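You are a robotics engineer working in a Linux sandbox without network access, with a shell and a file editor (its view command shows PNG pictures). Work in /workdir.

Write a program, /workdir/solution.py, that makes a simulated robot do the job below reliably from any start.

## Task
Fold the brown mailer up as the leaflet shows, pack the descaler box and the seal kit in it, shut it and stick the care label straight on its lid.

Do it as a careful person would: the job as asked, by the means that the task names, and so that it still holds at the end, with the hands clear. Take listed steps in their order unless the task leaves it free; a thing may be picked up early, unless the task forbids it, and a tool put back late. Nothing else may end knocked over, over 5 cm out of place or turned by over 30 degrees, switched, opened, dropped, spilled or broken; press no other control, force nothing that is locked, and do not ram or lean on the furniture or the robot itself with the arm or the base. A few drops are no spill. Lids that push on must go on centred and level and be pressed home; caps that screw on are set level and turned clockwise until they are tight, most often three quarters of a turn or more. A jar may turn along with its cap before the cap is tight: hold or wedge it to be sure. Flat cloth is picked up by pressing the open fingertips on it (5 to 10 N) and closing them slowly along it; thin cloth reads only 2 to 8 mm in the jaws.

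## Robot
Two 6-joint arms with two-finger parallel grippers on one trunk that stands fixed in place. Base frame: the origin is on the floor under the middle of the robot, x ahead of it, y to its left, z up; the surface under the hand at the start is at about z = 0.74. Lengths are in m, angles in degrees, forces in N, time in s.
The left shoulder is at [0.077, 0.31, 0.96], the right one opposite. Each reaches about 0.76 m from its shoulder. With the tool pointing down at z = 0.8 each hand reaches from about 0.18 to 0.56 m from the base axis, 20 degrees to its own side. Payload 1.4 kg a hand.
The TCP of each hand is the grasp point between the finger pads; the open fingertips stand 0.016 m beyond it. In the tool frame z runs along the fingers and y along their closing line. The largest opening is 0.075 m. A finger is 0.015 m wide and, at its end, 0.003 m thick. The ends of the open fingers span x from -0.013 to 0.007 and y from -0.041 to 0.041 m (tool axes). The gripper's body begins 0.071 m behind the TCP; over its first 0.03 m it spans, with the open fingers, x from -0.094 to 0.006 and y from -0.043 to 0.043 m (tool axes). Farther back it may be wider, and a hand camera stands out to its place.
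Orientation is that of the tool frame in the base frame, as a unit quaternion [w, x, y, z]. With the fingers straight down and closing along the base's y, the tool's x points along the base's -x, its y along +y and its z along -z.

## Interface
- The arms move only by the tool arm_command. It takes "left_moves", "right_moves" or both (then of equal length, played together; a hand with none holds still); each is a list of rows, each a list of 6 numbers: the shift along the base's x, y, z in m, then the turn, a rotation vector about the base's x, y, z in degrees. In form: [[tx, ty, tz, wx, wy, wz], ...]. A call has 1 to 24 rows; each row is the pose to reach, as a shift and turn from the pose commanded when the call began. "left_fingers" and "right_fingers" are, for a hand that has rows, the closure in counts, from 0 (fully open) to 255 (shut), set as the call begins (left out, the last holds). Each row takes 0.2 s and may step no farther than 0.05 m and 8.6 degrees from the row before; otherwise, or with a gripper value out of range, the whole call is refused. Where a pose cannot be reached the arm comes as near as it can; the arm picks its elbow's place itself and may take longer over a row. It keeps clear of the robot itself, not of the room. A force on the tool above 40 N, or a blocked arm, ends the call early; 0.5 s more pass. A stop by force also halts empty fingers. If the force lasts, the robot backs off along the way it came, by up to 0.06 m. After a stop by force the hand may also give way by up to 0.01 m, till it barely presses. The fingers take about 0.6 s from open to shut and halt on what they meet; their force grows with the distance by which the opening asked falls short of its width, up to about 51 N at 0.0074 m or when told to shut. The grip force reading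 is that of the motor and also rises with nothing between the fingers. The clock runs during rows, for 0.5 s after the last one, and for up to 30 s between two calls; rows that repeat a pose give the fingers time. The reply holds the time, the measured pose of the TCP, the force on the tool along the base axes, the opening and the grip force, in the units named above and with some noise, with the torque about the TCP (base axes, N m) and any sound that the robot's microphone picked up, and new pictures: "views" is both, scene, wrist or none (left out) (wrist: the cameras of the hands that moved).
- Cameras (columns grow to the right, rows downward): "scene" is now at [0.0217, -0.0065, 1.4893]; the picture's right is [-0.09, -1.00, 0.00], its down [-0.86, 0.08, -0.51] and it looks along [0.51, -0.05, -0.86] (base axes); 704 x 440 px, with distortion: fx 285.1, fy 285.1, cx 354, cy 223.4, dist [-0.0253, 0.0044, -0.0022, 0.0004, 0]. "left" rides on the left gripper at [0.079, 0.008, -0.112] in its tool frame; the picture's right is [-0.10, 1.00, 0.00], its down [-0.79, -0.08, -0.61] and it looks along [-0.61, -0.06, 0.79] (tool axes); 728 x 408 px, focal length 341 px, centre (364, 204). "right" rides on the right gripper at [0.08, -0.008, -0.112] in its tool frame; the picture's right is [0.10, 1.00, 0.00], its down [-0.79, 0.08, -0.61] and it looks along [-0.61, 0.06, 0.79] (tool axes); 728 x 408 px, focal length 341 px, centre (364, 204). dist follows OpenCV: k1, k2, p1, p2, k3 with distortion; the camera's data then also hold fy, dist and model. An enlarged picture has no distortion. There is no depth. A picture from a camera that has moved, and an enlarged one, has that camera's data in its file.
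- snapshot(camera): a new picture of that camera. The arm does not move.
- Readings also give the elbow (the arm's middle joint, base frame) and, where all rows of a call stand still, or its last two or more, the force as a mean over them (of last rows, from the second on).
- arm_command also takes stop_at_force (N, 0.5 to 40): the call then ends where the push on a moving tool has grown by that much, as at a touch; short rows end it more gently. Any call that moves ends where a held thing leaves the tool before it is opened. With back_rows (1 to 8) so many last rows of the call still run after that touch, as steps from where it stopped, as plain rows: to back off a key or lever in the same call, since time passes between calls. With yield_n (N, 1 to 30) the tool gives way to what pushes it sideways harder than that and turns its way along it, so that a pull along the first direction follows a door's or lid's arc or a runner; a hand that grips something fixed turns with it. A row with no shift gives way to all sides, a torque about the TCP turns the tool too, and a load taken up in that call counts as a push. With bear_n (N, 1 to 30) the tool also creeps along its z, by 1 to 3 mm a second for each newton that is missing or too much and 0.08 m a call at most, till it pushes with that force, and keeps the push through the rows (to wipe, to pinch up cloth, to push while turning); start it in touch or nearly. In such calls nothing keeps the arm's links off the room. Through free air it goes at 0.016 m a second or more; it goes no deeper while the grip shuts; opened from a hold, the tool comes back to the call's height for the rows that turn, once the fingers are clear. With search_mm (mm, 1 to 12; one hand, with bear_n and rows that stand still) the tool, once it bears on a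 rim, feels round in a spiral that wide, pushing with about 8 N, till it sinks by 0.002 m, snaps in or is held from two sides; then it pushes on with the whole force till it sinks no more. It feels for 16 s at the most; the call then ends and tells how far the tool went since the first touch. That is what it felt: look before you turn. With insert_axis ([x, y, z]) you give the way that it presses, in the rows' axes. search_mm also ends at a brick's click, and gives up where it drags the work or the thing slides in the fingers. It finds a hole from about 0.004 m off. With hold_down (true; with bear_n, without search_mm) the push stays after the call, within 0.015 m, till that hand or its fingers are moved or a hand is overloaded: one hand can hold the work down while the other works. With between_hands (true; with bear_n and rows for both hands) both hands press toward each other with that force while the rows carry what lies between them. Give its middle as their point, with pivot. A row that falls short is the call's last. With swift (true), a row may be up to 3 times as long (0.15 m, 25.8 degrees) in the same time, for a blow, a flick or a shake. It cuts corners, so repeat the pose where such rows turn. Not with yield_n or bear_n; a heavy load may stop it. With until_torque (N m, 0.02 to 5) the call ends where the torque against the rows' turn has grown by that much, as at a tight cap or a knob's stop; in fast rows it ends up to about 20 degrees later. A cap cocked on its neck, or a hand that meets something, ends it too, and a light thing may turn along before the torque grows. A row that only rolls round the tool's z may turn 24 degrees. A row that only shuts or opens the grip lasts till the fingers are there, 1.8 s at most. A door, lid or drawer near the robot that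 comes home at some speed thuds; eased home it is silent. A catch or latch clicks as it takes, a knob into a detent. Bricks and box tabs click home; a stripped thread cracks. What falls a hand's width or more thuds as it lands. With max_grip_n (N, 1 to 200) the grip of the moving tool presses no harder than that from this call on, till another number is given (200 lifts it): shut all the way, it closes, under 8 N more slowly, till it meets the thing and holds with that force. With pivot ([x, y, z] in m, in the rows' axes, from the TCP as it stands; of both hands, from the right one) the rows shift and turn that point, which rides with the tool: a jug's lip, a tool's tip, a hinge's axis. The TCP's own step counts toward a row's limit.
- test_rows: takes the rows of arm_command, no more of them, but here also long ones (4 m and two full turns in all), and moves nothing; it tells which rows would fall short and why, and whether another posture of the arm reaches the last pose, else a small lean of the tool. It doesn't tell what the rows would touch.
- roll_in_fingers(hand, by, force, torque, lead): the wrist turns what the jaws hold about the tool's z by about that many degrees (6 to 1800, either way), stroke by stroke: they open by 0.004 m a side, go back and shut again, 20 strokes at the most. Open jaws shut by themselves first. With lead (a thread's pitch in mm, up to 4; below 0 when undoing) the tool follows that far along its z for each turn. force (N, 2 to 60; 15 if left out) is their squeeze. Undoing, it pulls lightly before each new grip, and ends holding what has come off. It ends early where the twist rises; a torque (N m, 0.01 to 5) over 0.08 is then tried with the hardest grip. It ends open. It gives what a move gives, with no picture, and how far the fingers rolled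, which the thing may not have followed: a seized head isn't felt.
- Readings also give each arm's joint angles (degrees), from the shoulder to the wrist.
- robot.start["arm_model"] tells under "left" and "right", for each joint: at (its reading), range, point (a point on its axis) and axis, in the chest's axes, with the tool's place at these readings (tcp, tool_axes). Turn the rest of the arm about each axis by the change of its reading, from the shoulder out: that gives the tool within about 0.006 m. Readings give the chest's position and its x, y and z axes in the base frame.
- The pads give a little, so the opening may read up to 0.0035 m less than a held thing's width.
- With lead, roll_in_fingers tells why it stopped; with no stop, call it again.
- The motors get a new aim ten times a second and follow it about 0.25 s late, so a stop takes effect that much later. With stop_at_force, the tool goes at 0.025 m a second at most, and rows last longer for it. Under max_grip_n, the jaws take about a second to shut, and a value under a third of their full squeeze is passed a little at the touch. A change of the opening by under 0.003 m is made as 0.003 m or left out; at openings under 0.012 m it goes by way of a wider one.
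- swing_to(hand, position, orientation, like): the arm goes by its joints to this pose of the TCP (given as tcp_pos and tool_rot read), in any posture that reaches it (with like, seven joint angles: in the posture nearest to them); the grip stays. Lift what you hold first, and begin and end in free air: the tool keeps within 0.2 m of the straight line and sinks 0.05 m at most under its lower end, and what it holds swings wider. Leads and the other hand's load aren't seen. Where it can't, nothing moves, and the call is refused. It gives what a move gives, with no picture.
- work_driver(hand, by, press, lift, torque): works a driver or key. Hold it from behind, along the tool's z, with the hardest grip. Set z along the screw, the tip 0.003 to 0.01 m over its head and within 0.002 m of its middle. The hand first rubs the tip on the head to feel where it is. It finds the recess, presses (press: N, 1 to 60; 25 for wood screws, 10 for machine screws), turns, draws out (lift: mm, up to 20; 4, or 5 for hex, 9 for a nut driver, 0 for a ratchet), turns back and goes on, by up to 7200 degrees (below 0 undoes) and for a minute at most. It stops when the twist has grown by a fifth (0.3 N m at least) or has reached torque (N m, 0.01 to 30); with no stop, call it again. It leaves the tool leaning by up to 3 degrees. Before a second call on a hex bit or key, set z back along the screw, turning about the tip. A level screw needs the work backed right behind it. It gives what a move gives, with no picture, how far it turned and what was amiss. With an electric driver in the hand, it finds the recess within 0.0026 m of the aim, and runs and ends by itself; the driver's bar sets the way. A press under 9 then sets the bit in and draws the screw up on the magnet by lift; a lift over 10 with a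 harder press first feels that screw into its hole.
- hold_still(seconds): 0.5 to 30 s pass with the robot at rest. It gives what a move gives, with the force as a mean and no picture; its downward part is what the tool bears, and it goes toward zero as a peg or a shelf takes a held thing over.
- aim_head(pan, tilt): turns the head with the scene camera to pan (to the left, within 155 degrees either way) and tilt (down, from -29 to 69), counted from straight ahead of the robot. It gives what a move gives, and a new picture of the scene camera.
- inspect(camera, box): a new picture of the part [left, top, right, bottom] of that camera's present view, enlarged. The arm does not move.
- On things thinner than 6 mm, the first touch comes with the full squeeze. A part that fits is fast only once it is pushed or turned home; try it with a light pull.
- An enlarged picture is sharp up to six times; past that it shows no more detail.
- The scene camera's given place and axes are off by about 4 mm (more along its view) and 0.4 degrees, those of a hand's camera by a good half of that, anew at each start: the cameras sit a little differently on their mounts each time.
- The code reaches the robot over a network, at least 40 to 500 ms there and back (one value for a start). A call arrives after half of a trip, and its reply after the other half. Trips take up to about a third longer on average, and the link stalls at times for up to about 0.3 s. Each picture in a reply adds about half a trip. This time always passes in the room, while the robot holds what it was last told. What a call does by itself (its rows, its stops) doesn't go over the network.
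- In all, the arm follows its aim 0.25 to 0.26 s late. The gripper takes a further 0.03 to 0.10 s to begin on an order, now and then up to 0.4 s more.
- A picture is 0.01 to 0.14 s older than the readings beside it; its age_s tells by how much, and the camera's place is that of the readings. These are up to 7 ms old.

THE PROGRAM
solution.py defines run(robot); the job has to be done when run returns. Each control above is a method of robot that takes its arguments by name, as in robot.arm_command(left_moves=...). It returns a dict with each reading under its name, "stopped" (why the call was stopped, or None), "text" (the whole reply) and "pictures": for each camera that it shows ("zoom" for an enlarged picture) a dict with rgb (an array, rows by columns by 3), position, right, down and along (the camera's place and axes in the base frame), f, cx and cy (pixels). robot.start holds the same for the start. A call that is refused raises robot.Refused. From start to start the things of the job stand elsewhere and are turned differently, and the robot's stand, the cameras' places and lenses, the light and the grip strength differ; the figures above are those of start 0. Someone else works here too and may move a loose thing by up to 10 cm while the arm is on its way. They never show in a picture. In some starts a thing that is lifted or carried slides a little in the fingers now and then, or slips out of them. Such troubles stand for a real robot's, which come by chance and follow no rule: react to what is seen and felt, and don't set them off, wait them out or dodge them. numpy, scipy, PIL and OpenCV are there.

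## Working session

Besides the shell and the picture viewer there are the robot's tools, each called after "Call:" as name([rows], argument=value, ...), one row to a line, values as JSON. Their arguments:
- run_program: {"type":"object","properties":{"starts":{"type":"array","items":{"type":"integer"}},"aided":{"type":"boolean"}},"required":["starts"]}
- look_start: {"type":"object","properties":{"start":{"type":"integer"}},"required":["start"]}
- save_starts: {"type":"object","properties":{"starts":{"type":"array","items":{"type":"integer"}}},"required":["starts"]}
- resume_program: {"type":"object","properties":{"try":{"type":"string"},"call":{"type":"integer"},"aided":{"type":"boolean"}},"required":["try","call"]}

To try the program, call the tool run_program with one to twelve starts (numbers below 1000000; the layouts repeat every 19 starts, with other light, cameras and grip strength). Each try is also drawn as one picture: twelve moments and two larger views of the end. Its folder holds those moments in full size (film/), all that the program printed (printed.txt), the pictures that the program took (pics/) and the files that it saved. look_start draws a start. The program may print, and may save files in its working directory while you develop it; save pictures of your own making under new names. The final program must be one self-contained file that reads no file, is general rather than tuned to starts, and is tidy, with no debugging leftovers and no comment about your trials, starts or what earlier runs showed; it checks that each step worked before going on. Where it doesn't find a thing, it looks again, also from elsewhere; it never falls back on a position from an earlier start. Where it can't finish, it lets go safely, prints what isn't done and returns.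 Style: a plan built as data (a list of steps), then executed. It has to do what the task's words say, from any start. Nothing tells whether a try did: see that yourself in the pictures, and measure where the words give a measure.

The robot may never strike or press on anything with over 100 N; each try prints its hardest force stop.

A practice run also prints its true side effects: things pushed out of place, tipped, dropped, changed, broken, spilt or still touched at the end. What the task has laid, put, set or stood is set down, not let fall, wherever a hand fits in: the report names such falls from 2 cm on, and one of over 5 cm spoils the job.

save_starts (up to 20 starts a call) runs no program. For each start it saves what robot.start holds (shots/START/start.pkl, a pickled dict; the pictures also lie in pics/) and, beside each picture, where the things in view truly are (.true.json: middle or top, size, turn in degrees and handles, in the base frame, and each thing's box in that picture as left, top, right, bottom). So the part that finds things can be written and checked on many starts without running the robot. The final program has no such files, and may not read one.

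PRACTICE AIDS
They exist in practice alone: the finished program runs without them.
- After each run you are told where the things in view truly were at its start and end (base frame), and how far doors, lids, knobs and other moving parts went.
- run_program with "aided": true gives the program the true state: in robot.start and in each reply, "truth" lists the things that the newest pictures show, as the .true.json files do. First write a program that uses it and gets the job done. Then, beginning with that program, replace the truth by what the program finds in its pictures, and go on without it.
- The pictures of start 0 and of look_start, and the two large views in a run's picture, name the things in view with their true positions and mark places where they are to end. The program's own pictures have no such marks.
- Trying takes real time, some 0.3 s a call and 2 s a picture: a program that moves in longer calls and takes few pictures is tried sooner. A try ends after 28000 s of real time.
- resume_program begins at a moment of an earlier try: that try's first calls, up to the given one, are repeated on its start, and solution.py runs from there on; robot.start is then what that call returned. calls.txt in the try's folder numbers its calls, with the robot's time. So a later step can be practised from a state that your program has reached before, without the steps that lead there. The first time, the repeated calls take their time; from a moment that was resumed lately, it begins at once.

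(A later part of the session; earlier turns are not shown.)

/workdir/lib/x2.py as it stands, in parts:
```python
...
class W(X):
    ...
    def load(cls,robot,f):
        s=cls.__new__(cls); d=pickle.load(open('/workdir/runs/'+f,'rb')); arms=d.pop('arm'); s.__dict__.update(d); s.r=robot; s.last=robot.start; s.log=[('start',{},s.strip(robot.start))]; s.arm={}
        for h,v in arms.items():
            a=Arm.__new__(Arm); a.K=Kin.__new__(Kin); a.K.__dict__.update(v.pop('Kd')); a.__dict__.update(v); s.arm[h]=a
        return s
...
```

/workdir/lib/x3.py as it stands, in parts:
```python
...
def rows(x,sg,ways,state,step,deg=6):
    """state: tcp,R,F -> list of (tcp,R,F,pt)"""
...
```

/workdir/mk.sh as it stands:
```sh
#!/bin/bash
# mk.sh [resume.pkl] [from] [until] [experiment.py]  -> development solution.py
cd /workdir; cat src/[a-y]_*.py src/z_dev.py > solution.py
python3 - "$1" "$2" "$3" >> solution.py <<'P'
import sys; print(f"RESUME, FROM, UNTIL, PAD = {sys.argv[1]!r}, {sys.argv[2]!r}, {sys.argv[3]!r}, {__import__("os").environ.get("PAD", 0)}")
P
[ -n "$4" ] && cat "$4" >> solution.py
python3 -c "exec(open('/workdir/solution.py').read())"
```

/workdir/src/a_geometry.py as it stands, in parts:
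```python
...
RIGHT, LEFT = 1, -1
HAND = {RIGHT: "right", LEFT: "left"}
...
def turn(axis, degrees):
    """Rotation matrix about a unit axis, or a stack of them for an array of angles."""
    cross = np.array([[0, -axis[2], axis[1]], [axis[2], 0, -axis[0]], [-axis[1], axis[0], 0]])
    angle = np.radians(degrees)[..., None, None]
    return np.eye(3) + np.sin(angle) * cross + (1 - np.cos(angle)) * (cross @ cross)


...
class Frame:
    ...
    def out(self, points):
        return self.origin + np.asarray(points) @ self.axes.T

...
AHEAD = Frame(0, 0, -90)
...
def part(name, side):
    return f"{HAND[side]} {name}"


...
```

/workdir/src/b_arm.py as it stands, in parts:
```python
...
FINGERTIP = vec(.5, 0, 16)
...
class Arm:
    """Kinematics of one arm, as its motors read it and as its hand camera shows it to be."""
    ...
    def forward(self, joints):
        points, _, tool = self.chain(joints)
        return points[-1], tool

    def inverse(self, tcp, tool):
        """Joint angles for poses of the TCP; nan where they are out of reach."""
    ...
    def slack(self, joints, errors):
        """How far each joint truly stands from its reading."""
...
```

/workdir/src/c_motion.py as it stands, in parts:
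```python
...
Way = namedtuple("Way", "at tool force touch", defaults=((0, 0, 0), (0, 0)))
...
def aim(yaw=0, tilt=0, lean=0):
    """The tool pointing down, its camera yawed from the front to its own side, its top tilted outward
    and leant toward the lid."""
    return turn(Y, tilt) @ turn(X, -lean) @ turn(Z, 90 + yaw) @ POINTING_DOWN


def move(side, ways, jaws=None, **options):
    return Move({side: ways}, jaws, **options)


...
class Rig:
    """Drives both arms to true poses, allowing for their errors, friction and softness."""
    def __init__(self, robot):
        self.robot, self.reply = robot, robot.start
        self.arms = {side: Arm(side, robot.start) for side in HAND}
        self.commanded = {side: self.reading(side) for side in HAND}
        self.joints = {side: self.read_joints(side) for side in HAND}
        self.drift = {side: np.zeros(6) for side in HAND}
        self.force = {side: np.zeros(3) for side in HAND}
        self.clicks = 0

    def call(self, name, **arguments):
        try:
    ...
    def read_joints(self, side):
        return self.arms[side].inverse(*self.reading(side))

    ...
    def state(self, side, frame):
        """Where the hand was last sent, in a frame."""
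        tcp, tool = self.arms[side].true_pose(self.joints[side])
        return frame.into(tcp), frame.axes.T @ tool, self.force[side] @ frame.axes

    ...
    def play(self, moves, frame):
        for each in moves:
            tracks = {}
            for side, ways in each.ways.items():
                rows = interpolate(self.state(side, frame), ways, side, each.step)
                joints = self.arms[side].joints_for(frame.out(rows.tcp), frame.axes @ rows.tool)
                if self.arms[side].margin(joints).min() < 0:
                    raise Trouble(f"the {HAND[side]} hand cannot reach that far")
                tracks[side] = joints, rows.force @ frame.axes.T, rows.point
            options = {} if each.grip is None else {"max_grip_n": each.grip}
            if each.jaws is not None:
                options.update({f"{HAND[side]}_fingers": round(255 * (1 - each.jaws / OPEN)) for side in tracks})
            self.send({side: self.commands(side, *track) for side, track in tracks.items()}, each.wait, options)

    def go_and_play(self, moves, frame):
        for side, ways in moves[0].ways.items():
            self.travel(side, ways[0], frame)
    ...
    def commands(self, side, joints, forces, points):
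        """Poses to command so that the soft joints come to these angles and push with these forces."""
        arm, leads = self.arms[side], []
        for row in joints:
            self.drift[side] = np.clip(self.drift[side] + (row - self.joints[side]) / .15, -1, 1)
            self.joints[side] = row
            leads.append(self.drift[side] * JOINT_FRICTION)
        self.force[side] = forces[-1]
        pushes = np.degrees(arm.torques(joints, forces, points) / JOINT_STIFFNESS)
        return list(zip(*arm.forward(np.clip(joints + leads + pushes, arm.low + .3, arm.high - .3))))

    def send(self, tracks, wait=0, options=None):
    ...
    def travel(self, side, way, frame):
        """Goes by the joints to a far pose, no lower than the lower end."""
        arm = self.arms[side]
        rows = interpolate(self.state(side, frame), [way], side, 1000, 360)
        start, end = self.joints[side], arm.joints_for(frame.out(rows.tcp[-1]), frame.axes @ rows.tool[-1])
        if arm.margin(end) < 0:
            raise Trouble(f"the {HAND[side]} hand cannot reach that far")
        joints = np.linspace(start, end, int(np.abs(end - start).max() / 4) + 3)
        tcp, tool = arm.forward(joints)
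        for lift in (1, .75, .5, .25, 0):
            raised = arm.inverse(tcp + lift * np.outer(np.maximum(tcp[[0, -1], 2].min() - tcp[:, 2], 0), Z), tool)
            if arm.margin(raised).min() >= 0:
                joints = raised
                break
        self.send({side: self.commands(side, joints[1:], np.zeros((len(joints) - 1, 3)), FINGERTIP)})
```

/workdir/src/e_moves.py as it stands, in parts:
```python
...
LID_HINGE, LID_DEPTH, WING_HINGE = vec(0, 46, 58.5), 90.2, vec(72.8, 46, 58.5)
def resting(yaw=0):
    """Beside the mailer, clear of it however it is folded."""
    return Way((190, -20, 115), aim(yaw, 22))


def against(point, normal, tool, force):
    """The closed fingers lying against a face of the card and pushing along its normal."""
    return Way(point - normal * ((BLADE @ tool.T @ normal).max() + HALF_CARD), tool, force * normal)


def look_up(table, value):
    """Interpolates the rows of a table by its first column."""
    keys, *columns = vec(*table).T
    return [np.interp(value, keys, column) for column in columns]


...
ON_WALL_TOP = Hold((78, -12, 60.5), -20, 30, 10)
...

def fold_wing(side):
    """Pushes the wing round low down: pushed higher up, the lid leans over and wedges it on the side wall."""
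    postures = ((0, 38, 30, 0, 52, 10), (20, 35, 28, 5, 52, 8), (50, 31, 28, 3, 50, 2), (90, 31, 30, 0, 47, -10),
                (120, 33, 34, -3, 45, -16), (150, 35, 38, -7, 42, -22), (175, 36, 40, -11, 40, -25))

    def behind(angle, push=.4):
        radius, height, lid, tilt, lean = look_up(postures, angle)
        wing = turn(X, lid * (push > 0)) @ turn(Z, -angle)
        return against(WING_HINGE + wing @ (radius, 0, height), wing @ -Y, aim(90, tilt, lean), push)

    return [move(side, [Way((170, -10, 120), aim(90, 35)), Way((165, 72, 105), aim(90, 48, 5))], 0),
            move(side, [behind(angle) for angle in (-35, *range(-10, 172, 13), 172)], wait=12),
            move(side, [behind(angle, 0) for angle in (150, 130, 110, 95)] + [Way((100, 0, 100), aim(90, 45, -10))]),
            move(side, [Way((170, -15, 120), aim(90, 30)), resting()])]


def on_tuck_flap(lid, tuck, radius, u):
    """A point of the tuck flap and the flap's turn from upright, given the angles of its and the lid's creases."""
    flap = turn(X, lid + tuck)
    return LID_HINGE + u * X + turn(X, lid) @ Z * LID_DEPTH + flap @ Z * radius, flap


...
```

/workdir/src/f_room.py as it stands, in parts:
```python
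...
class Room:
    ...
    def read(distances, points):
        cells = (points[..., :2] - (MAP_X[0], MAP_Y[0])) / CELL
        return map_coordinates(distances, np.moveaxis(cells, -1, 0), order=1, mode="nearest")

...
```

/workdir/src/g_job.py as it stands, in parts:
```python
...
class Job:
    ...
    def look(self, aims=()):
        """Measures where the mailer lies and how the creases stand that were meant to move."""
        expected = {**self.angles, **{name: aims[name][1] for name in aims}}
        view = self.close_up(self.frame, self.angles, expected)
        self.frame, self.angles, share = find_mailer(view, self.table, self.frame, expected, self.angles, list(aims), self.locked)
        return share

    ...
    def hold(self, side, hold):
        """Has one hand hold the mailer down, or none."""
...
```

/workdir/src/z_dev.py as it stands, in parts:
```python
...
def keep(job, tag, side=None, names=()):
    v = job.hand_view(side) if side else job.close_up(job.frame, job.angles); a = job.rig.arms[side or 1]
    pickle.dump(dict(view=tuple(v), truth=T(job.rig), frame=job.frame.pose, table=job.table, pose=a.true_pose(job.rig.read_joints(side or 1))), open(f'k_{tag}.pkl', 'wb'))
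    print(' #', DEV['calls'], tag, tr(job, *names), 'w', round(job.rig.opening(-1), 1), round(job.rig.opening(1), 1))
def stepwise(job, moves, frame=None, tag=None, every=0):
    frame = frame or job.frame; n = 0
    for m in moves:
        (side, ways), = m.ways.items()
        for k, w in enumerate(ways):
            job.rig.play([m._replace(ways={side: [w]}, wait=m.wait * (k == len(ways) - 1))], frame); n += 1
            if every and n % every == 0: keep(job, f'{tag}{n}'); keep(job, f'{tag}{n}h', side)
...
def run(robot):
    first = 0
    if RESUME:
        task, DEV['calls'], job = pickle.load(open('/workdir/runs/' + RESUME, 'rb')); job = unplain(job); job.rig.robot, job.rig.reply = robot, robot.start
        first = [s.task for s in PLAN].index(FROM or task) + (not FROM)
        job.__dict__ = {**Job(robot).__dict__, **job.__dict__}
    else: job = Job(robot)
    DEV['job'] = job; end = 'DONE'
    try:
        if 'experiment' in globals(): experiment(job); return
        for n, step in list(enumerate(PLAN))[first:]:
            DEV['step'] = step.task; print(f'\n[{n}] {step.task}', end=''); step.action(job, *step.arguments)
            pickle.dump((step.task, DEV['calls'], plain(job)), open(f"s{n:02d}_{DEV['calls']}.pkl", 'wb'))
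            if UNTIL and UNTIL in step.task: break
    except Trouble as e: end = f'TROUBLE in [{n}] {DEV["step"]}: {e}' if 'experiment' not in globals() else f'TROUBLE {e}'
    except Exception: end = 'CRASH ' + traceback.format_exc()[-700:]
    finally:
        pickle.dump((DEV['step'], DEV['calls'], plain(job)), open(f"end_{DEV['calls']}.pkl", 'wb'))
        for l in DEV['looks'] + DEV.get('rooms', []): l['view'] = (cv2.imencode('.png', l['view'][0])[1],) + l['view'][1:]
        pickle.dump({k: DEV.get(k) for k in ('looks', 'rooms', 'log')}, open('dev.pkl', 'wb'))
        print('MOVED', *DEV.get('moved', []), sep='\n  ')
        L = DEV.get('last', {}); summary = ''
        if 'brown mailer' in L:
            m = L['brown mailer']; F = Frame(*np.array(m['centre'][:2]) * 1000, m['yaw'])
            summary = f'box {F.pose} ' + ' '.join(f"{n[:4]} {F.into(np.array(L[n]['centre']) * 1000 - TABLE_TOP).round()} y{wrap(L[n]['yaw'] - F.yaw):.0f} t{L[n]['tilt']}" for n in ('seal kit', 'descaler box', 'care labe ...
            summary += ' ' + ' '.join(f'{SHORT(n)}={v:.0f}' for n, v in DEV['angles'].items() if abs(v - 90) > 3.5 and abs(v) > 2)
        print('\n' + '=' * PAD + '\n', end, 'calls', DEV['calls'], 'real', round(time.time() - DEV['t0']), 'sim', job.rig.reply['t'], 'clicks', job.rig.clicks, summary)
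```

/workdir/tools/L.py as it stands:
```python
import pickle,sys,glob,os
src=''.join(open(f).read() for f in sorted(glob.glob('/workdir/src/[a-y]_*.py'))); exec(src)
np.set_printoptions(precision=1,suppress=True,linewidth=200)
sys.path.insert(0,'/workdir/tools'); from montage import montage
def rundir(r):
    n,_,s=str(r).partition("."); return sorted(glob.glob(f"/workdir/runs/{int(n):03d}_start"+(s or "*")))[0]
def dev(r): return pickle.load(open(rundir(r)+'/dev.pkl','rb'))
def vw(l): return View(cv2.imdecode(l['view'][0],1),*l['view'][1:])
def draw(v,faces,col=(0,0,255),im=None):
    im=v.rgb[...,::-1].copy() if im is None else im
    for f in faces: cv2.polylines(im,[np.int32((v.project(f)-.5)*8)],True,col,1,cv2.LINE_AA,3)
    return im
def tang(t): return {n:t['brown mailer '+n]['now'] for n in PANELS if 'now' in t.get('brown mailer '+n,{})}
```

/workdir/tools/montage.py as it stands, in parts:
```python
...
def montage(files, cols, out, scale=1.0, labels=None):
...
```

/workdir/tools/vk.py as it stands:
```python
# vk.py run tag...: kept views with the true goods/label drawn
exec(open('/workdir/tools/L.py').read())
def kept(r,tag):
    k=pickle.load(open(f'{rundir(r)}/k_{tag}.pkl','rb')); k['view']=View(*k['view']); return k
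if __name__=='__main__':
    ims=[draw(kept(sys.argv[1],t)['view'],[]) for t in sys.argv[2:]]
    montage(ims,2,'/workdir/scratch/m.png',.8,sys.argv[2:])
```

Call:
resume_program(try="078_start0", call=584, aided=true)

```text
start 0: the program ran to its end; ended at 1526 s after 14 calls; force stops 0; side effects: cs box left dust is still touched; cs box right roll is still touched; picture: runs/082_start0/film.png
truly, at the start (base frame, m): brown mailer middle [0.326, -0.061, 0.741], turned -56.0 degrees; descaler box middle [0.409, 0.203, 0.757], turned -75.0 degrees; brown mailer inside top [0.329, -0.058, 0.742], turned -56.0 degrees; seal kit middle [0.489, 0.228, 0.757], turned -70.0 degrees; care label middle [0.295, -0.404, 0.815], turned -91.0 degrees; brown mailer front wall middle [0.264, -0.102, 0.741], turned to 0.0 degrees (shut 90.0, open 0.0); brown mailer right front ear middle [0.32, -0.183, 0.741], turned to -0.0 degrees (shut 90.0, open 0.0); brown mailer right outer wall middle [0.387, -0.152, 0.741], turned to -0.0 degrees (shut 90.0, open 0.0); brown mailer right wall top middle [0.405, -0.178, 0.741], turned to -0.0 degrees (shut 90.0, open 0.0); brown mailer right inner wall middle [0.422, -0.203, 0.741], turned to -0.0 degrees (shut 90.0, open 0.0); brown mailer right back ear middle [0.441, -0.101, 0.741], turned to 0.0 degrees (shut 90.0, open 0.0); brown mailer back wall middle [0.388, -0.019, 0.741], turned to -0.0 degrees (shut 90.0, open 0.0); brown mailer left front ear middle [0.21, -0.02, 0.741], turned to -0.0 degrees (shut 90.0, open 0.0); brown mailer left outer wall middle [0.264, 0.03, 0.741], turned to -0.0 degrees (shut 90.0, open 0.0); brown mailer left back ear middle [0.331, 0.062, 0.741], turned to 0.0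 degrees (shut 90.0, open 0.0); brown mailer left wall top middle [0.247, 0.056, 0.741], turned to -0.0 degrees (shut 90.0, open 0.0)
truly, at the end (base frame, m): brown mailer middle [0.367, -0.057, 0.741], turned -88.0 degrees; descaler box middle [0.373, -0.101, 0.751], turned 6.0 degrees; brown mailer inside top [0.371, -0.057, 0.742], turned -88.0 degrees; seal kit middle [0.367, -0.029, 0.751], turned 3.0 degrees; care label middle [0.295, -0.404, 0.815], turned -91.0 degrees; brown mailer left lid wing middle [0.397, 0.037, 0.843], turned to 16.0 degrees (shut 90.0, open 0.0); brown mailer right wall top middle [0.37, -0.135, 0.799], turned to 90.0 degrees (shut 90.0, open 0.0); brown mailer right front ear middle [0.344, -0.136, 0.768], turned to 89.4 degrees (shut 90.0, open 0.0); brown mailer right outer wall middle [0.37, -0.138, 0.77], turned to 89.9 degrees (shut 90.0, open 0.0); brown mailer right inner wall middle [0.37, -0.132, 0.771], turned to 89.2 degrees (shut 90.0, open 0.0); brown mailer left wall top middle [0.364, 0.022, 0.799], turned to 95.4 degrees (shut 90.0, open 0.0); brown mailer right lid wing middle [0.414, -0.149, 0.844], turned to -8.8 degrees (shut 90.0, open 0.0); brown mailer left outer wall middle [0.364, 0.024, 0.77], turned to 89.6 degrees (shut 90.0, open 0.0); brown mailer left inner wall middle [0.364, 0.019, 0.77], turned to 83.9 degrees (shut 90.0, open 0.0); brown mailer front wall middle [0.321, -0.059, 0.77], turned to 89.5 degrees (shut 90.0, open 0.0); brown mailer lid middle [0.407, -0.055, 0.844], turned to 5.3 degrees (shut 90.0, open 0.0)
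truly, parts that move: brown mailer front wall turns from 90 (shut) to 0 (open) degrees: 0 at the start, 0 to 89.5 on the way, 89.5 at the end; brown mailer right front ear turns from 90 (shut) to 0 (open) degrees: -0 at the start, -0 to 89.4 on the way, 89.4 at the end; brown mailer right outer wall turns from 90 (shut) to 0 (open) degrees: -0 at the start, -0 to 89.9 on the way, 89.9 at the end; brown mailer right wall top turns from 90 (shut) to 0 (open) degrees: -0 at the start, -0 to 90 on the way, 90 at the end; brown mailer right inner wall turns from 90 (shut) to 0 (open) degrees: -0 at the start, -0 to 89.3 on the way, 89.2 at the end; brown mailer right back ear turns from 90 (shut) to 0 (open) degrees: 0 at the start, 0 to 89.4 on the way, 89.4 at the end; brown mailer back wall turns from 90 (shut) to 0 (open) degrees: -0 at the start, -0 to 89.4 on the way, 89.4 at the end; brown mailer left front ear turns from 90 (shut) to 0 (open) degrees: -0 at the start, -0 to 89.4 on the way, 89.4 at the end
top': {'name': 'brown mailer left wall top', 'centre': [0.367, 0.022, 0.799], 'moves': 'turns', 'axis': [1.0, 0.02, 0.0], 'pivot': [0.367, 0.024, 0.799], 'now': 95.4, 'shut_open': [90.0, 0.0]}, 'brown mailer left outer wall': {'name': 'brown mailer left outer wall', 'centre': [0.367, 0.024, 0.77], 'moves': 'turns', 'axis': [1.0, 0.02, 0.0], 'pivot': [0.367, 0.024, 0.741], 'now': 89.6, 'shut_open': [90.0, 0.0]}}
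MOVED

============================================================================================================================================================================================================================================================================================================================================================================================================================================================================================================================================================================================================================================================================================================================================================================================================================================================================================================================================================================================================================================================================================================================================================================================================================================================================================================================================================================================================================================================================================================================================================================================================================================================================================================================================================================================================================================================================================================================================================================
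 DONE calls 599 real 13 sim 1524.6 clicks 2 box [367. -57. -88.] seal [-28.   1.  11.] y91 t0 desc [44.  4. 11.] y94 t0 care [344. -84.  75.] y-3 t0 rlw=-9 llw=16 lwt=95 liw=84
```

```bash
cd /workdir && grep "left" runs/082_start0/printed.txt | cut -c1-1200 | head -3; python3 tools/vk.py 82 a ar b n0 n1 n2
```

```text
{'brown mailer left lid wing': {'name': 'brown mailer left lid wing', 'centre': [0.415, 0.038, 0.844], 'handles': [[0.415, 0.058, 0.853]], 'moves': 'turns', 'axis': [0.04, 0.0, 1.0], 'pivot': [0.415, 0.016, 0.843], 'now': -0.6, 'shut_open': [90.0, 0.0]}, 'brown mailer left wall top': {'name': 'brown mailer left wall top', 'centre': [0.367, 0.022, 0.799], 'moves': 'turns', 'axis': [1.0, 0.02, 0.0], 'pivot': [0.367, 0.024, 0.799], 'now': 95.4, 'shut_open': [90.0, 0.0]}, 'brown mailer left outer wall': {'name': 'brown mailer left outer wall', 'centre': [0.367, 0.024, 0.77], 'moves': 'turns', 'axis': [1.0, 0.02, 0.0], 'pivot': [0.367, 0.024, 0.741], 'now': 89.6, 'shut_open': [90.0, 0.0]}}
```

View /workdir/scratch/m.png

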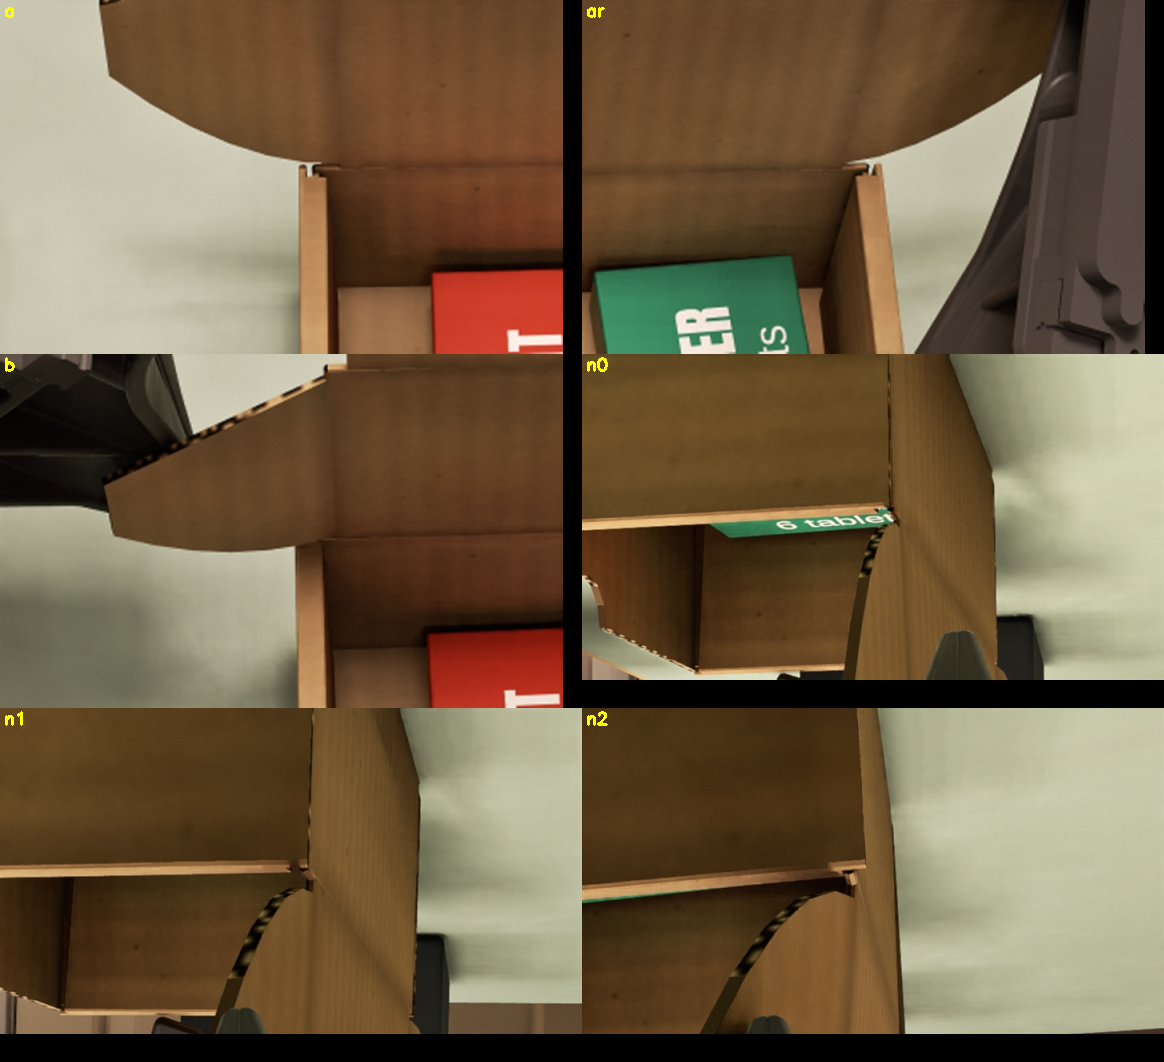

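```bash
cd /workdir && python3 - <<'P'
s=open('src/e_moves.py').read()
a=s.index('def fold_wing(side):'); b=s.index('def on_tuck_flap')
s=s[:a]+'''def start_wing(side):
    """Turns the wing past the side wall's end with the lid leant back, since it may catch there."""
    def pinch(angle, lid=0, back=0):
        wing = turn(X, lid) @ turn(Z, -angle)
        tool = wing @ aim(90, 32)
        return Way(WING_HINGE + wing @ (38, 0, 55) - back * tool @ Z, tool)

    return [move(side, [Way((180, -10, 160), aim(60, 25)), pinch(-4, back=55)], 36),
            move(side, [pinch(-4)]),
            move(side, [pinch(-4)], 0, wait=3),
            move(side, [pinch(-4, -14)] + [pinch(angle, -14) for angle in range(10, 116, 15)], step=10, wait=4),
            move(side, [pinch(85, -7), pinch(55)], step=10),
            move(side, [pinch(55)], 24, wait=2),
            move(side, [pinch(55, back=50), Way((170, -10, 130), aim(60, 30))])]


def fold_wing(side):
    postures = ((20, 35, 28, 0, 52, 8), (50, 31, 28, 0, 50, 2), (90, 31, 30, 0, 47, -10),
                (120, 33, 34, -3, 45, -16), (150, 35, 38, -7, 42, -22), (175, 36, 40, -11, 40, -25))

    def behind(angle, push=.4):
        radius, height, lid, tilt, lean = look_up(postures, angle)
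        wing = turn(X, lid * (push > 0)) @ turn(Z, -angle)
        return against(WING_HINGE + wing @ (radius, 0, height), wing @ -Y, aim(90, tilt, lean), push)

    return [move(side, [Way((160, 40, 105), aim(90, 48, 5))], 0),
            move(side, [behind(angle) for angle in range(16, 173, 13)], wait=12),
            move(side, [behind(angle, 0) for angle in (150, 130, 110, 95)] + [Way((100, 0, 100), aim(90, 45, -10))]),
            move(side, [Way((170, -15, 120), aim(90, 30)), resting()])]


'''+s[b:]
open('src/e_moves.py','w').write(s)
P
cat > exp/w1.py <<'P'
def experiment(job):
    for side in (LEFT, RIGHT):
        job.hold(-side, ON_WALL_TOP)
        stepwise(job, start_wing(side))
        keep(job, f's{side}')
        m = fold_wing(side)
        stepwise(job, m[:2])
        job.rig.play(m[2:], job.frame)
        keep(job, f'f{side}')
        job.angles[part('lid wing', side)] = 98
        job.look()
P
PAD=1900 ./mk.sh 078_start0/s23_585.pkl "" "" exp/w1.py
```

```text
(no output)
```

Call:
resume_program(try="078_start0", call=584, aided=true)

```text
start 0: the program ran to its end; ended at 1645 s after 79 calls; force stops 0; side effects: cs box left roll is still touched; picture: runs/083_start0/film.png
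truly, at the start (base frame, m): brown mailer middle [0.326, -0.061, 0.741], turned -56.0 degrees; descaler box middle [0.409, 0.203, 0.757], turned -75.0 degrees; brown mailer inside top [0.329, -0.058, 0.742], turned -56.0 degrees; seal kit middle [0.489, 0.228, 0.757], turned -70.0 degrees; care label middle [0.295, -0.404, 0.815], turned -91.0 degrees; brown mailer front wall middle [0.264, -0.102, 0.741], turned to 0.0 degrees (shut 90.0, open 0.0); brown mailer right front ear middle [0.32, -0.183, 0.741], turned to -0.0 degrees (shut 90.0, open 0.0); brown mailer right outer wall middle [0.387, -0.152, 0.741], turned to -0.0 degrees (shut 90.0, open 0.0); brown mailer right wall top middle [0.405, -0.178, 0.741], turned to -0.0 degrees (shut 90.0, open 0.0); brown mailer right inner wall middle [0.422, -0.203, 0.741], turned to -0.0 degrees (shut 90.0, open 0.0); brown mailer right back ear middle [0.441, -0.101, 0.741], turned to 0.0 degrees (shut 90.0, open 0.0); brown mailer back wall middle [0.388, -0.019, 0.741], turned to -0.0 degrees (shut 90.0, open 0.0); brown mailer left front ear middle [0.21, -0.02, 0.741], turned to -0.0 degrees (shut 90.0, open 0.0); brown mailer left outer wall middle [0.264, 0.03, 0.741], turned to -0.0 degrees (shut 90.0, open 0.0); brown mailer left back ear middle [0.331, 0.062, 0.741], turned to 0.0 degrees (shut 90.0, open 0.0); brown mailer left wall top middle [0.247, 0.056, 0.741], turned to -0.0 degrees (shut 90.0, open 0.0)
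truly, at the end (base frame, m): brown mailer middle [0.37, -0.058, 0.741], turned -89.0 degrees; descaler box middle [0.375, -0.102, 0.751], turned 6.0 degrees; brown mailer inside top [0.374, -0.057, 0.742], turned -89.0 degrees; seal kit middle [0.37, -0.03, 0.751], turned 2.0 degrees; care label middle [0.295, -0.404, 0.815], turned -91.0 degrees; brown mailer left wall top middle [0.368, 0.02, 0.799], turned to 96.3 degrees (shut 90.0, open 0.0); brown mailer left front ear middle [0.342, 0.02, 0.768], turned to 90.4 degrees (shut 90.0, open 0.0); brown mailer left outer wall middle [0.368, 0.023, 0.77], turned to 90.4 degrees (shut 90.0, open 0.0); brown mailer left inner wall middle [0.368, 0.018, 0.77], turned to 83.6 degrees (shut 90.0, open 0.0); brown mailer left lid wing middle [0.395, 0.013, 0.845], turned to 96.8 degrees (shut 90.0, open 0.0); brown mailer left back ear middle [0.394, 0.021, 0.768], turned to 90.8 degrees (shut 90.0, open 0.0); brown mailer front wall middle [0.324, -0.059, 0.77], turned to 89.7 degrees (shut 90.0, open 0.0); brown mailer lid middle [0.418, -0.056, 0.844], turned to -1.5 degrees (shut 90.0, open 0.0); brown mailer back wall middle [0.416, -0.056, 0.77], turned to 89.3 degrees (shut 90.0, open 0.0); brown mailer right lid wing middle [0.399, -0.127, 0.845], turned to 96.9 degrees (shut 90.0, open 0.0); brown mailer right wall top middle [0.372, -0.136, 0.799], turned to 90.0 degrees (shut 90.0, open 0.0)
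truly, parts that move: brown mailer front wall turns from 90 (shut) to 0 (open) degrees: 0 at the start, 0 to 89.7 on the way, 89.7 at the end; brown mailer right front ear turns from 90 (shut) to 0 (open) degrees: -0 at the start, -0 to 89.8 on the way, 89.7 at the end; brown mailer right outer wall turns from 90 (shut) to 0 (open) degrees: -0 at the start, -0 to 90.3 on the way, 89.5 at the end; brown mailer right wall top turns from 90 (shut) to 0 (open) degrees: -0 at the start, -0 to 90 on the way, 90 at the end; brown mailer right inner wall turns from 90 (shut) to 0 (open) degrees: -0 at the start, -0 to 89.3 on the way, 89.3 at the end; brown mailer right back ear turns from 90 (shut) to 0 (open) degrees: 0 at the start, 0 to 89.8 on the way, 89.6 at the end; brown mailer back wall turns from 90 (shut) to 0 (open) degrees: -0 at the start, -0 to 89.9 on the way, 89.3 at the end; brown mailer left front ear turns from 90 (shut) to 0 (open) degrees: -0 at the start, -0 to 90.4 on the way, 90.4 at the end
9 -88.9] e[-1.3  7.1  0.1] s0.55 rlw=-14/-9 lwt=90/95
  #627 [368.2 -50.3 -88.1] e[-0.8  6.7  0.9] s0.59 lwt=90/96 liw=90/84
 # 646 s1 seal [-20.   2.  11.] y90 t0 desc [52.  5. 11.] y93 t0 care [351. -85.  75.] y-3 t0 w 0.0 24.0
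 # 663 f1 seal [-20.   2.  11.] y90 t0 desc [52.  5. 11.] y94 t0 care [351. -85.  75.] y-3 t0 w 0.0 0.0
  #664 [368.5 -51.  -88.5] e[-1.5  7.   0.5] s0.61 llw=90/97 lwt=90/96 liw=90/84
MOVED

============================================================================================================================================================================================================================================================================================================================================================================================================================================================================================================================================================================================================================================================================================================================================================================================================================================================================================================================================================================================================================================================================================================================================================================================================================================================================================================================================================================================================================================================================================================================================================================================================================================================================================================================================================================================================================================================================================================================================================================
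 DONE calls 664 real 88 sim 1643.5 clicks 2 box [370. -58. -89.] seal [-28.   0.  11.] y91 t0 desc [44.  4. 11.] y95 t0 care [345. -81.  75.] y-2 t0 rlw=97 llw=97 lwt=96 liw=84
```

```bash
cd /workdir && python3 tools/lg.py 83 0 800 | cut -c1-150
```

```text
#586 r[134 356 61]e[ 5 -1 0]w0 l[-135 343 116]e[-1 1 1]w55 fw=89 bw=89 rfe=89 rbe=89 rlw=-9 row=90 rwt=90 riw=89 lwt=95 @[369. -57. 0.] -89.0 t0
#588 l[-181 -9 161]e[-1 1 1]w36 
#589 l[-141 51 160]e[-1 0 0]w36 
#590 l[-112 49 113]e[-1 1 -1]w36 lbe=89
#591 l[-112 49 113]e[-1 1 -1]w1 llw=-5
#592 l[-113 64 112]e[-2 2 0]w1 @[369. -57. 1.] -89.0 t0
#593 l[-111 55 113]e[-1 2 0]w1 llw=9 low=90 @[369. -57. 0.] -89.0 t0
#594 l[-108 46 116]e[-1 2 0]w1 llw=24
#595 l[-103 37 117]e[-1 2 -1]w1 llw=39
#596 l[-96 31 119]e[-1 2 0]w1 llw=54
#597 l[-87 26 120]e[-1 1 0]w1 lid=-12 llw=68 @[368. -57. 0.] -88.0 t0
#598 l[-77 23 120]e[-1 1 -1]w1 llw=84
#599 l[-67 24 120]e[-1 1 -1]w1 llw=99
#600 l[-58 27 120]e[-1 1 -1]w1 llw=113
#601 l[-78 17 118]e[-2 2 0]w1 lid=-6 llw=84 liw=84
#602 l[-97 16 113]e[-2 1 0]w1 llw=54
#603 l[-97 16 113]e[-2 1 0]w24 
#604 l[-114 -8 155]e[-5 -1 -1]w24 lid=-0
#605 l[-171 -10 131]e[-1 0 1]w24 
#607 l[-162 41 107]e[-2 1 2]w0 
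#608 l[-108 37 88]e[ 0 -2 2]w0 
#609 l[-104 30 88]e[ 1 -3 2]w0 
#610 l[-99 26 88]e[ 1 -2 2]w0 
#611 l[-94 22 88]e[ 0 -1 1]w0 llw=59
#612 l[-89 20 89]e[0 1 1]w0 llw=71
#613 l[-83 16 89]e[-1 0 1]w0 llw=83
#614 l[-78 16 89]e[-2 1 0]w0 llw=94
#615 l[-71 15 90]e[-3 0 -1]w0 llw=104
#616 l[-64 16 93]e[-4 -1 -1]w0 llw=116 @[369. -57. 0.] -88.0 t0
#617 l[-55 21 96]e[-2 0 0]w0 llw=132
#618 l[-49 25 95]e[-3 -3 -3]w0 llw=142
#619 l[-46 34 95]e[-5 -2 -4]w0 lid=-3 llw=156 @[369. -57. 0.] -89.0 t0
#620 l[-42 44 95]e[-4 -2 -4]w0 llw=172
#621 l[-100 1 100]e[0 1 0]w0 lfe=89 llw=97
#622 l[-189 -20 115]e[1 0 0]w0 
#625 r[191 -22 117]e[ 1 -2 2]w0 
#626 l[-79 -12 60]e[-1 0 -1]w0 
#628 r[181 -10 164]e[1 1 4]w36 
#629 r[142 49 162]e[ 2 -1 2]w36 
#630 r[114 47 116]e[ 3 -2 3]w36 
#631 r[113 48 115]e[2 0 1]w1 lid=0 rlw=-4
#632 r[114 62 113]e[3 0 2]w1 
#633 r[112 54 115]e[2 2 2]w1 rlw=9
#634 r[109 45 117]e[2 1 2]w1 rlw=24 @[370. -57. 0.] -89.0 t0
#635 r[104 36 120]e[2 0 2]w1 rlw=39
#636 r[ 96 29 121]e[1 0 2]w1 rlw=54
#637 r[ 88 25 122]e[2 0 2]w1 lid=-12 rlw=69
#638 r[ 77 22 122]e[ 1 -1 1]w1 rlw=84 @[369. -57. 0.] -89.0 t0
#639 r[ 67 23 122]e[0 0 1]w1 rlw=98
#640 r[ 57 26 122]e[0 0 2]w1 rlw=114
#641 r[ 78 14 119]e[ 2 -1 2]w1 lid=-6 rlw=84 @[370. -57. 0.] -89.0 t0
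#642 r[ 97 13 115]e[ 2 -2 2]w1 rlw=54
#643 r[ 98 13 115]e[ 3 -2 1]w24 
#644 r[110 -8 158]e[ 1 -1 3]w24 lid=-0
#645 r[172 -14 133]e[ 2 -4 3]w24 
#647 r[162 39 108]e[ 2 -1 3]w0 
#648 r[109 34 88]e[ 1 -5 1]w0 
#649 r[105 29 89]e[ 1 -4 3]w0 
#650 r[100 24 90]e[ 0 -4 3]w0 
#651 r[95 21 90]e[ 0 -2 3]w0 rlw=59
#652 r[90 17 91]e[ 1 -2 4]w0 rlw=69
#653 r[84 15 93]e[ 1 -1 5]w0 rlw=80
#654 r[77 12 93]e[ 2 -2 4]w0 rlw=91
#655 r[70 12 94]e[ 2 -3 3]w0 rlw=104
#656 r[63 14 96]e[ 3 -3 2]w0 rlw=116
#657 r[56 18 98]e[ 3 -3 1]w0 rlw=129
#658 r[49 23 99]e[ 3 -4 1]w0 rlw=142
#659 r[44 33 99]e[ 3 -4 0]w0 lid=-3 rlw=158
#660 r[41 43 99]e[ 3 -3 0]w0 rlw=172
#661 r[103 -2 102]e[ 3 -2 2]w0 rlw=97
#662 r[193 -22 117]e[ 3 -2 2]w0 @[370. -58. 0.] -89.0 t0
```

```bash
cd /workdir && cat > scratch/t_track.py <<'P'
exec(open('/workdir/tools/L.py').read())
np.set_printoptions(precision=2)
st=pickle.load(open('/workdir/shots/0/start.pkl','rb'))
for run in ('78.0','78.3','78.5','78.9','70.14'):
    try: D=dev(run)
    except Exception: continue
    for side in HAND:
        arm=Arm(side,st); rows=[]; prev=None
        for i,(n,step,name,k,r,meas,goal) in enumerate(D['log']):
            qg=arm.inverse(*goal[side]); qm=arm.inverse(*meas[side])
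            nxt=D['log'][i+1][2] if i+1<len(D['log']) else ''
            if name=='arm_command' and nxt=='arm_command': continue
            if prev is not None and name=='arm_command' and 'measure' in step and np.abs(qg-prev).max()>1:
                e=np.zeros(22); e[18:]=1; mom=arm.slack(qg,e)
                rows.append((qm-qg,np.clip((qg-prev)/2,-1,1),mom))
            if name=='arm_command': prev=qg
        d,s,m=map(np.array,zip(*rows)); out=[]
        for j in range(6):
            A=np.c_[np.ones(len(d)),s[:,j]]; c=np.linalg.lstsq(A,d[:,j],rcond=None)[0]
            out.append(f"{c[0]:+.2f}{c[1]:+.2f}s ({np.std(d[:,j]-A@c):.2f})")
        print(run,HAND[side][0],len(d),' | '.join(out))
P
python3 scratch/t_track.py
```

```text
78.0 r 14 -0.19+0.14s (0.22) | -0.34+0.18s (0.46) | -0.07+0.42s (0.50) | +0.53+0.17s (0.66) | -0.22-0.10s (0.16) | -0.20-0.04s (0.31)
78.0 l 14 +0.04+0.04s (0.10) | -0.02+0.07s (0.20) | +0.01+0.07s (0.23) | +0.01+0.10s (0.26) | +0.08-0.06s (0.11) | +0.11-0.00s (0.18)
78.3 r 15 -0.07-0.03s (0.11) | -0.05+0.02s (0.22) | +0.14+0.08s (0.25) | -0.09+0.13s (0.23) | -0.11-0.05s (0.14) | -0.08-0.08s (0.15)
78.3 l 15 -0.09+0.05s (0.09) | +0.05+0.21s (0.29) | -0.07+0.17s (0.52) | +0.13-0.03s (0.34) | -0.01-0.03s (0.16) | -0.07-0.10s (0.11)
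78.5 r 14 +0.05+0.05s (0.11) | +0.22+0.06s (0.19) | -0.09+0.25s (0.23) | +0.08+0.11s (0.27) | +0.04-0.08s (0.16) | -0.02+0.03s (0.17)
78.5 l 14 -0.07+0.07s (0.13) | +0.04+0.09s (0.19) | +0.11+0.12s (0.34) | -0.10+0.10s (0.35) | -0.04+0.02s (0.14) | -0.09-0.03s (0.23)
78.9 r 14 +0.06+0.02s (0.09) | +0.03+0.10s (0.11) | -0.01+0.05s (0.15) | +0.04+0.16s (0.14) | -0.03-0.05s (0.12) | +0.03-0.03s (0.19)
78.9 l 14 +0.01-0.03s (0.12) | +0.06+0.14s (0.18) | -0.08+0.17s (0.17) | +0.19+0.11s (0.24) | +0.09-0.02s (0.16) | -0.01-0.17s (0.14)
```

```bash
cd /workdir && cat > scratch/t_track.py <<'P'
exec(open('/workdir/tools/L.py').read())
np.set_printoptions(precision=1)
st=pickle.load(open('/workdir/shots/0/start.pkl','rb'))
for run in ('78.0','78.3','78.5','78.9','70.14'):
    try: D=dev(run)
    except Exception: continue
    for side in HAND:
        arm=Arm(side,st); prev=None; bias=np.zeros(6); n=0; E=[]; L=[]
        for i,(c,step,name,k,r,meas,goal) in enumerate(D['log']):
            if name!='arm_command' or 'wing' in step and 'fold in' in step: continue
            qg=arm.inverse(*goal[side]); qm=arm.inverse(*meas[side]); tip=lambda q:(lambda p,t:p+t@FINGERTIP)(*arm.forward(q))
            moved=prev is not None and np.abs(qg-prev).max()>1; prev=qg
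            nxt=D['log'][i+1] if i+1<len(D['log']) else None
            if nxt and nxt[2]=='arm_command' and np.abs(arm.inverse(*nxt[6][side])-qg).max()<1e-6 and np.abs(qm-qg).max()>2: continue
            if not moved or np.abs(qm-qg).max()>2.5: continue
            z=tip(qg)[2]; e=(tip(qm)-tip(qg),tip(qm-bias)-tip(qg))
            if z>70:
                if 'measure' not in step and 'slide' not in step: E.append(e)
                n+=1; bias+=np.clip(qm-qg-bias,-.7,.7)*max(1/(n+3),.05)
            elif 11<z<16 and 'pry' in step: L.append(e)
        E=np.array(E); L=np.array(L); f=lambda a:f'{a.mean(0)} rms {np.sqrt((a**2).sum(1).mean()):.1f}'
        print(run,HAND[side][0],len(E),f(E[:,0]),'->',f(E[:,1]),'| low',len(L),f(L[:,0]),'->',f(L[:,1]), (bias*10).round()/10)
P
python3 scratch/t_track.py
```

```text
Traceback (most recent call last):
  File "/workdir/scratch/t_track.py", line 22, in <module>
    print(run,HAND[side][0],len(E),f(E[:,0]),'->',f(E[:,1]),'| low',len(L),f(L[:,0]),'->',f(L[:,1]), (bias*10).round()/10)
                                                                             ~^^^^^
IndexError: too many indices for array: array is 1-dimensional, but 2 were indexed
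```

```bash
cd /workdir && sed -i 's/E=np.array(E); L=np.array(L);/E=np.array(E).reshape(-1,2,3); L=np.array(L).reshape(-1,2,3);/; s/elif 11<z<16/elif 11<z<19/' scratch/t_track.py && python3 scratch/t_track.py 2>/dev/null
```

```text
78.0 r 36 [-0.4 -2.   3.3] rms 5.1 -> [-0.  -0.4  0.4] rms 3.3 | low 5 [-1.9 -1.4  3.1] rms 4.0 -> [-2.4  0.1  0.4] rms 2.7 [-0.4 -0.5 -0.2  0.7 -0.2 -0.4]
78.0 l 30 [-0.2  1.4  0.1] rms 2.1 -> [-0.   0.6  0. ] rms 1.7 | low 1 [-1.2  0.2  0.3] rms 1.2 -> [-0.7 -0.2  0.2] rms 0.8 [ 0.2  0.1 -0.1  0.3  0.2  0.3]
78.3 r 28 [-0.1 -0.9 -0.7] rms 4.3 -> [ 0.1 -0.7 -0.6] rms 4.3 | low 2 [-1.1 -1.   0.3] rms 1.6 -> [-1.  -0.9  0.1] rms 1.4 [-0.1 -0.   0.2 -0.2 -0.1 -0.1]
78.3 l 5 [-1.   0.3  0.5] rms 2.3 -> [-0.6  0.4  0.3] rms 2.2 | low 1 [ 0.1 -1.4 -0.7] rms 1.6 -> [ 0.5 -1.3 -0.9] rms 1.7 [-0.  -0.1  0.   0.1 -0.   0. ]
78.5 r 33 [ 0.3 -0.8 -0.7] rms 3.9 -> [ 0.1 -0.7 -0.1] rms 3.9 | low 3 [-0.4 -0.5 -0.8] rms 1.7 -> [-0.2 -0.5 -0.1] rms 1.5 [-0.   0.1 -0.   0.1  0.  -0.1]
78.5 l 36 [-1.   0.4 -0.8] rms 2.4 -> [-0.5  0.3 -0.4] rms 2.1 | low 1 [-1.6 -0.5 -1.3] rms 2.2 -> [-1.3 -0.6 -0.9] rms 1.7 [-0.  -0.   0.2 -0.  -0.  -0. ]
78.9 r 30 [-0.2 -0.3 -0.5] rms 3.5 -> [-0.1 -0.5 -0.2] rms 3.5 | low 3 [-0.2  0.5 -0.4] rms 1.5 -> [-0.   0.3 -0.1] rms 1.3 [ 0.1 -0.   0.1 -0.1  0.  -0. ]
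78.9 l 28 [-0.5  0.3 -0.6] rms 1.7 -> [-0.2  0.3 -0.3] rms 1.4 | low 1 [-0.8 -0.6  0.3] rms 1.0 -> [-0.3 -0.5  0.4] rms 0.8 [ 0.1  0.1 -0.1  0.2  0.1  0. ]
```

```bash
cd /workdir && python3 - <<'P'
s=open('src/c_motion.py').read()
s=s.replace('''        self.force = {side: np.zeros(3) for side in HAND}
        self.clicks = 0
''','''        self.force = {side: np.zeros(3) for side in HAND}
        self.misses = {side: [np.zeros(6)] * 3 for side in HAND}
        self.clicks = 0
''')
s=s.replace('''            self.send({side: self.commands(side, *track) for side, track in tracks.items()}, each.wait, options)
''','''            self.send({side: self.commands(side, *track) for side, track in tracks.items()}, each.wait, options)
            for side in tracks:
                self.note_miss(side)
''')
s=s.replace('''        return list(zip(*arm.forward(np.clip(joints + leads + pushes, arm.low + .3, arm.high - .3))))
''','''        aims = joints + leads + pushes - self.usual_miss(side)
        return list(zip(*arm.forward(np.clip(aims, arm.low + .3, arm.high - .3))))

    def usual_miss(self, side):
        return np.mean(self.misses[side][-40:], 0)

    def note_miss(self, side):
        """Learns by how much the joints come to rest beside their aim in free air."""
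        tcp, tool, force = self.state(side, AHEAD)
        miss = self.read_joints(side) - self.joints[side]
        if (tcp + tool @ FINGERTIP)[2] > 70 and not force.any() and np.abs(miss).max() < 2.5:
            self.misses[side].append(self.usual_miss(side) + np.clip(miss, -.7, .7))
''')
s=s.replace('''        self.send({side: self.commands(side, joints[1:], np.zeros((len(joints) - 1, 3)), FINGERTIP)})
''','''        self.send({side: self.commands(side, joints[1:], np.zeros((len(joints) - 1, 3)), FINGERTIP)})
        self.note_miss(side)
''')
open('src/c_motion.py','w').write(s)
s=open('src/z_dev.py').read()
s=s.replace("job.__dict__ = {**Job(robot).__dict__, **job.__dict__}","job.__dict__ = {**Job(robot).__dict__, **job.__dict__}; job.rig.__dict__ = {**Rig(robot).__dict__, **job.rig.__dict__}")
open('src/z_dev.py','w').write(s)
P
cat > scratch/m1.py <<'P'
exec(open('/workdir/tools/L.py').read())
ims=[];names=[]
for run,calls in (('78.3',[189]),('78.5',[210,227,252]),('78.9',[463]),('81',[658])):
    D=dev(run)
    for k in calls:
        l=[l for l in D['looks'] if l['call']==k][0]; ims.append(draw(vw(l),[])); names.append(f'{run}#{k}')
montage(ims,2,'/workdir/scratch/m.png',1.0,names)
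P
python3 scratch/m1.py
```

```text
(no output)
```

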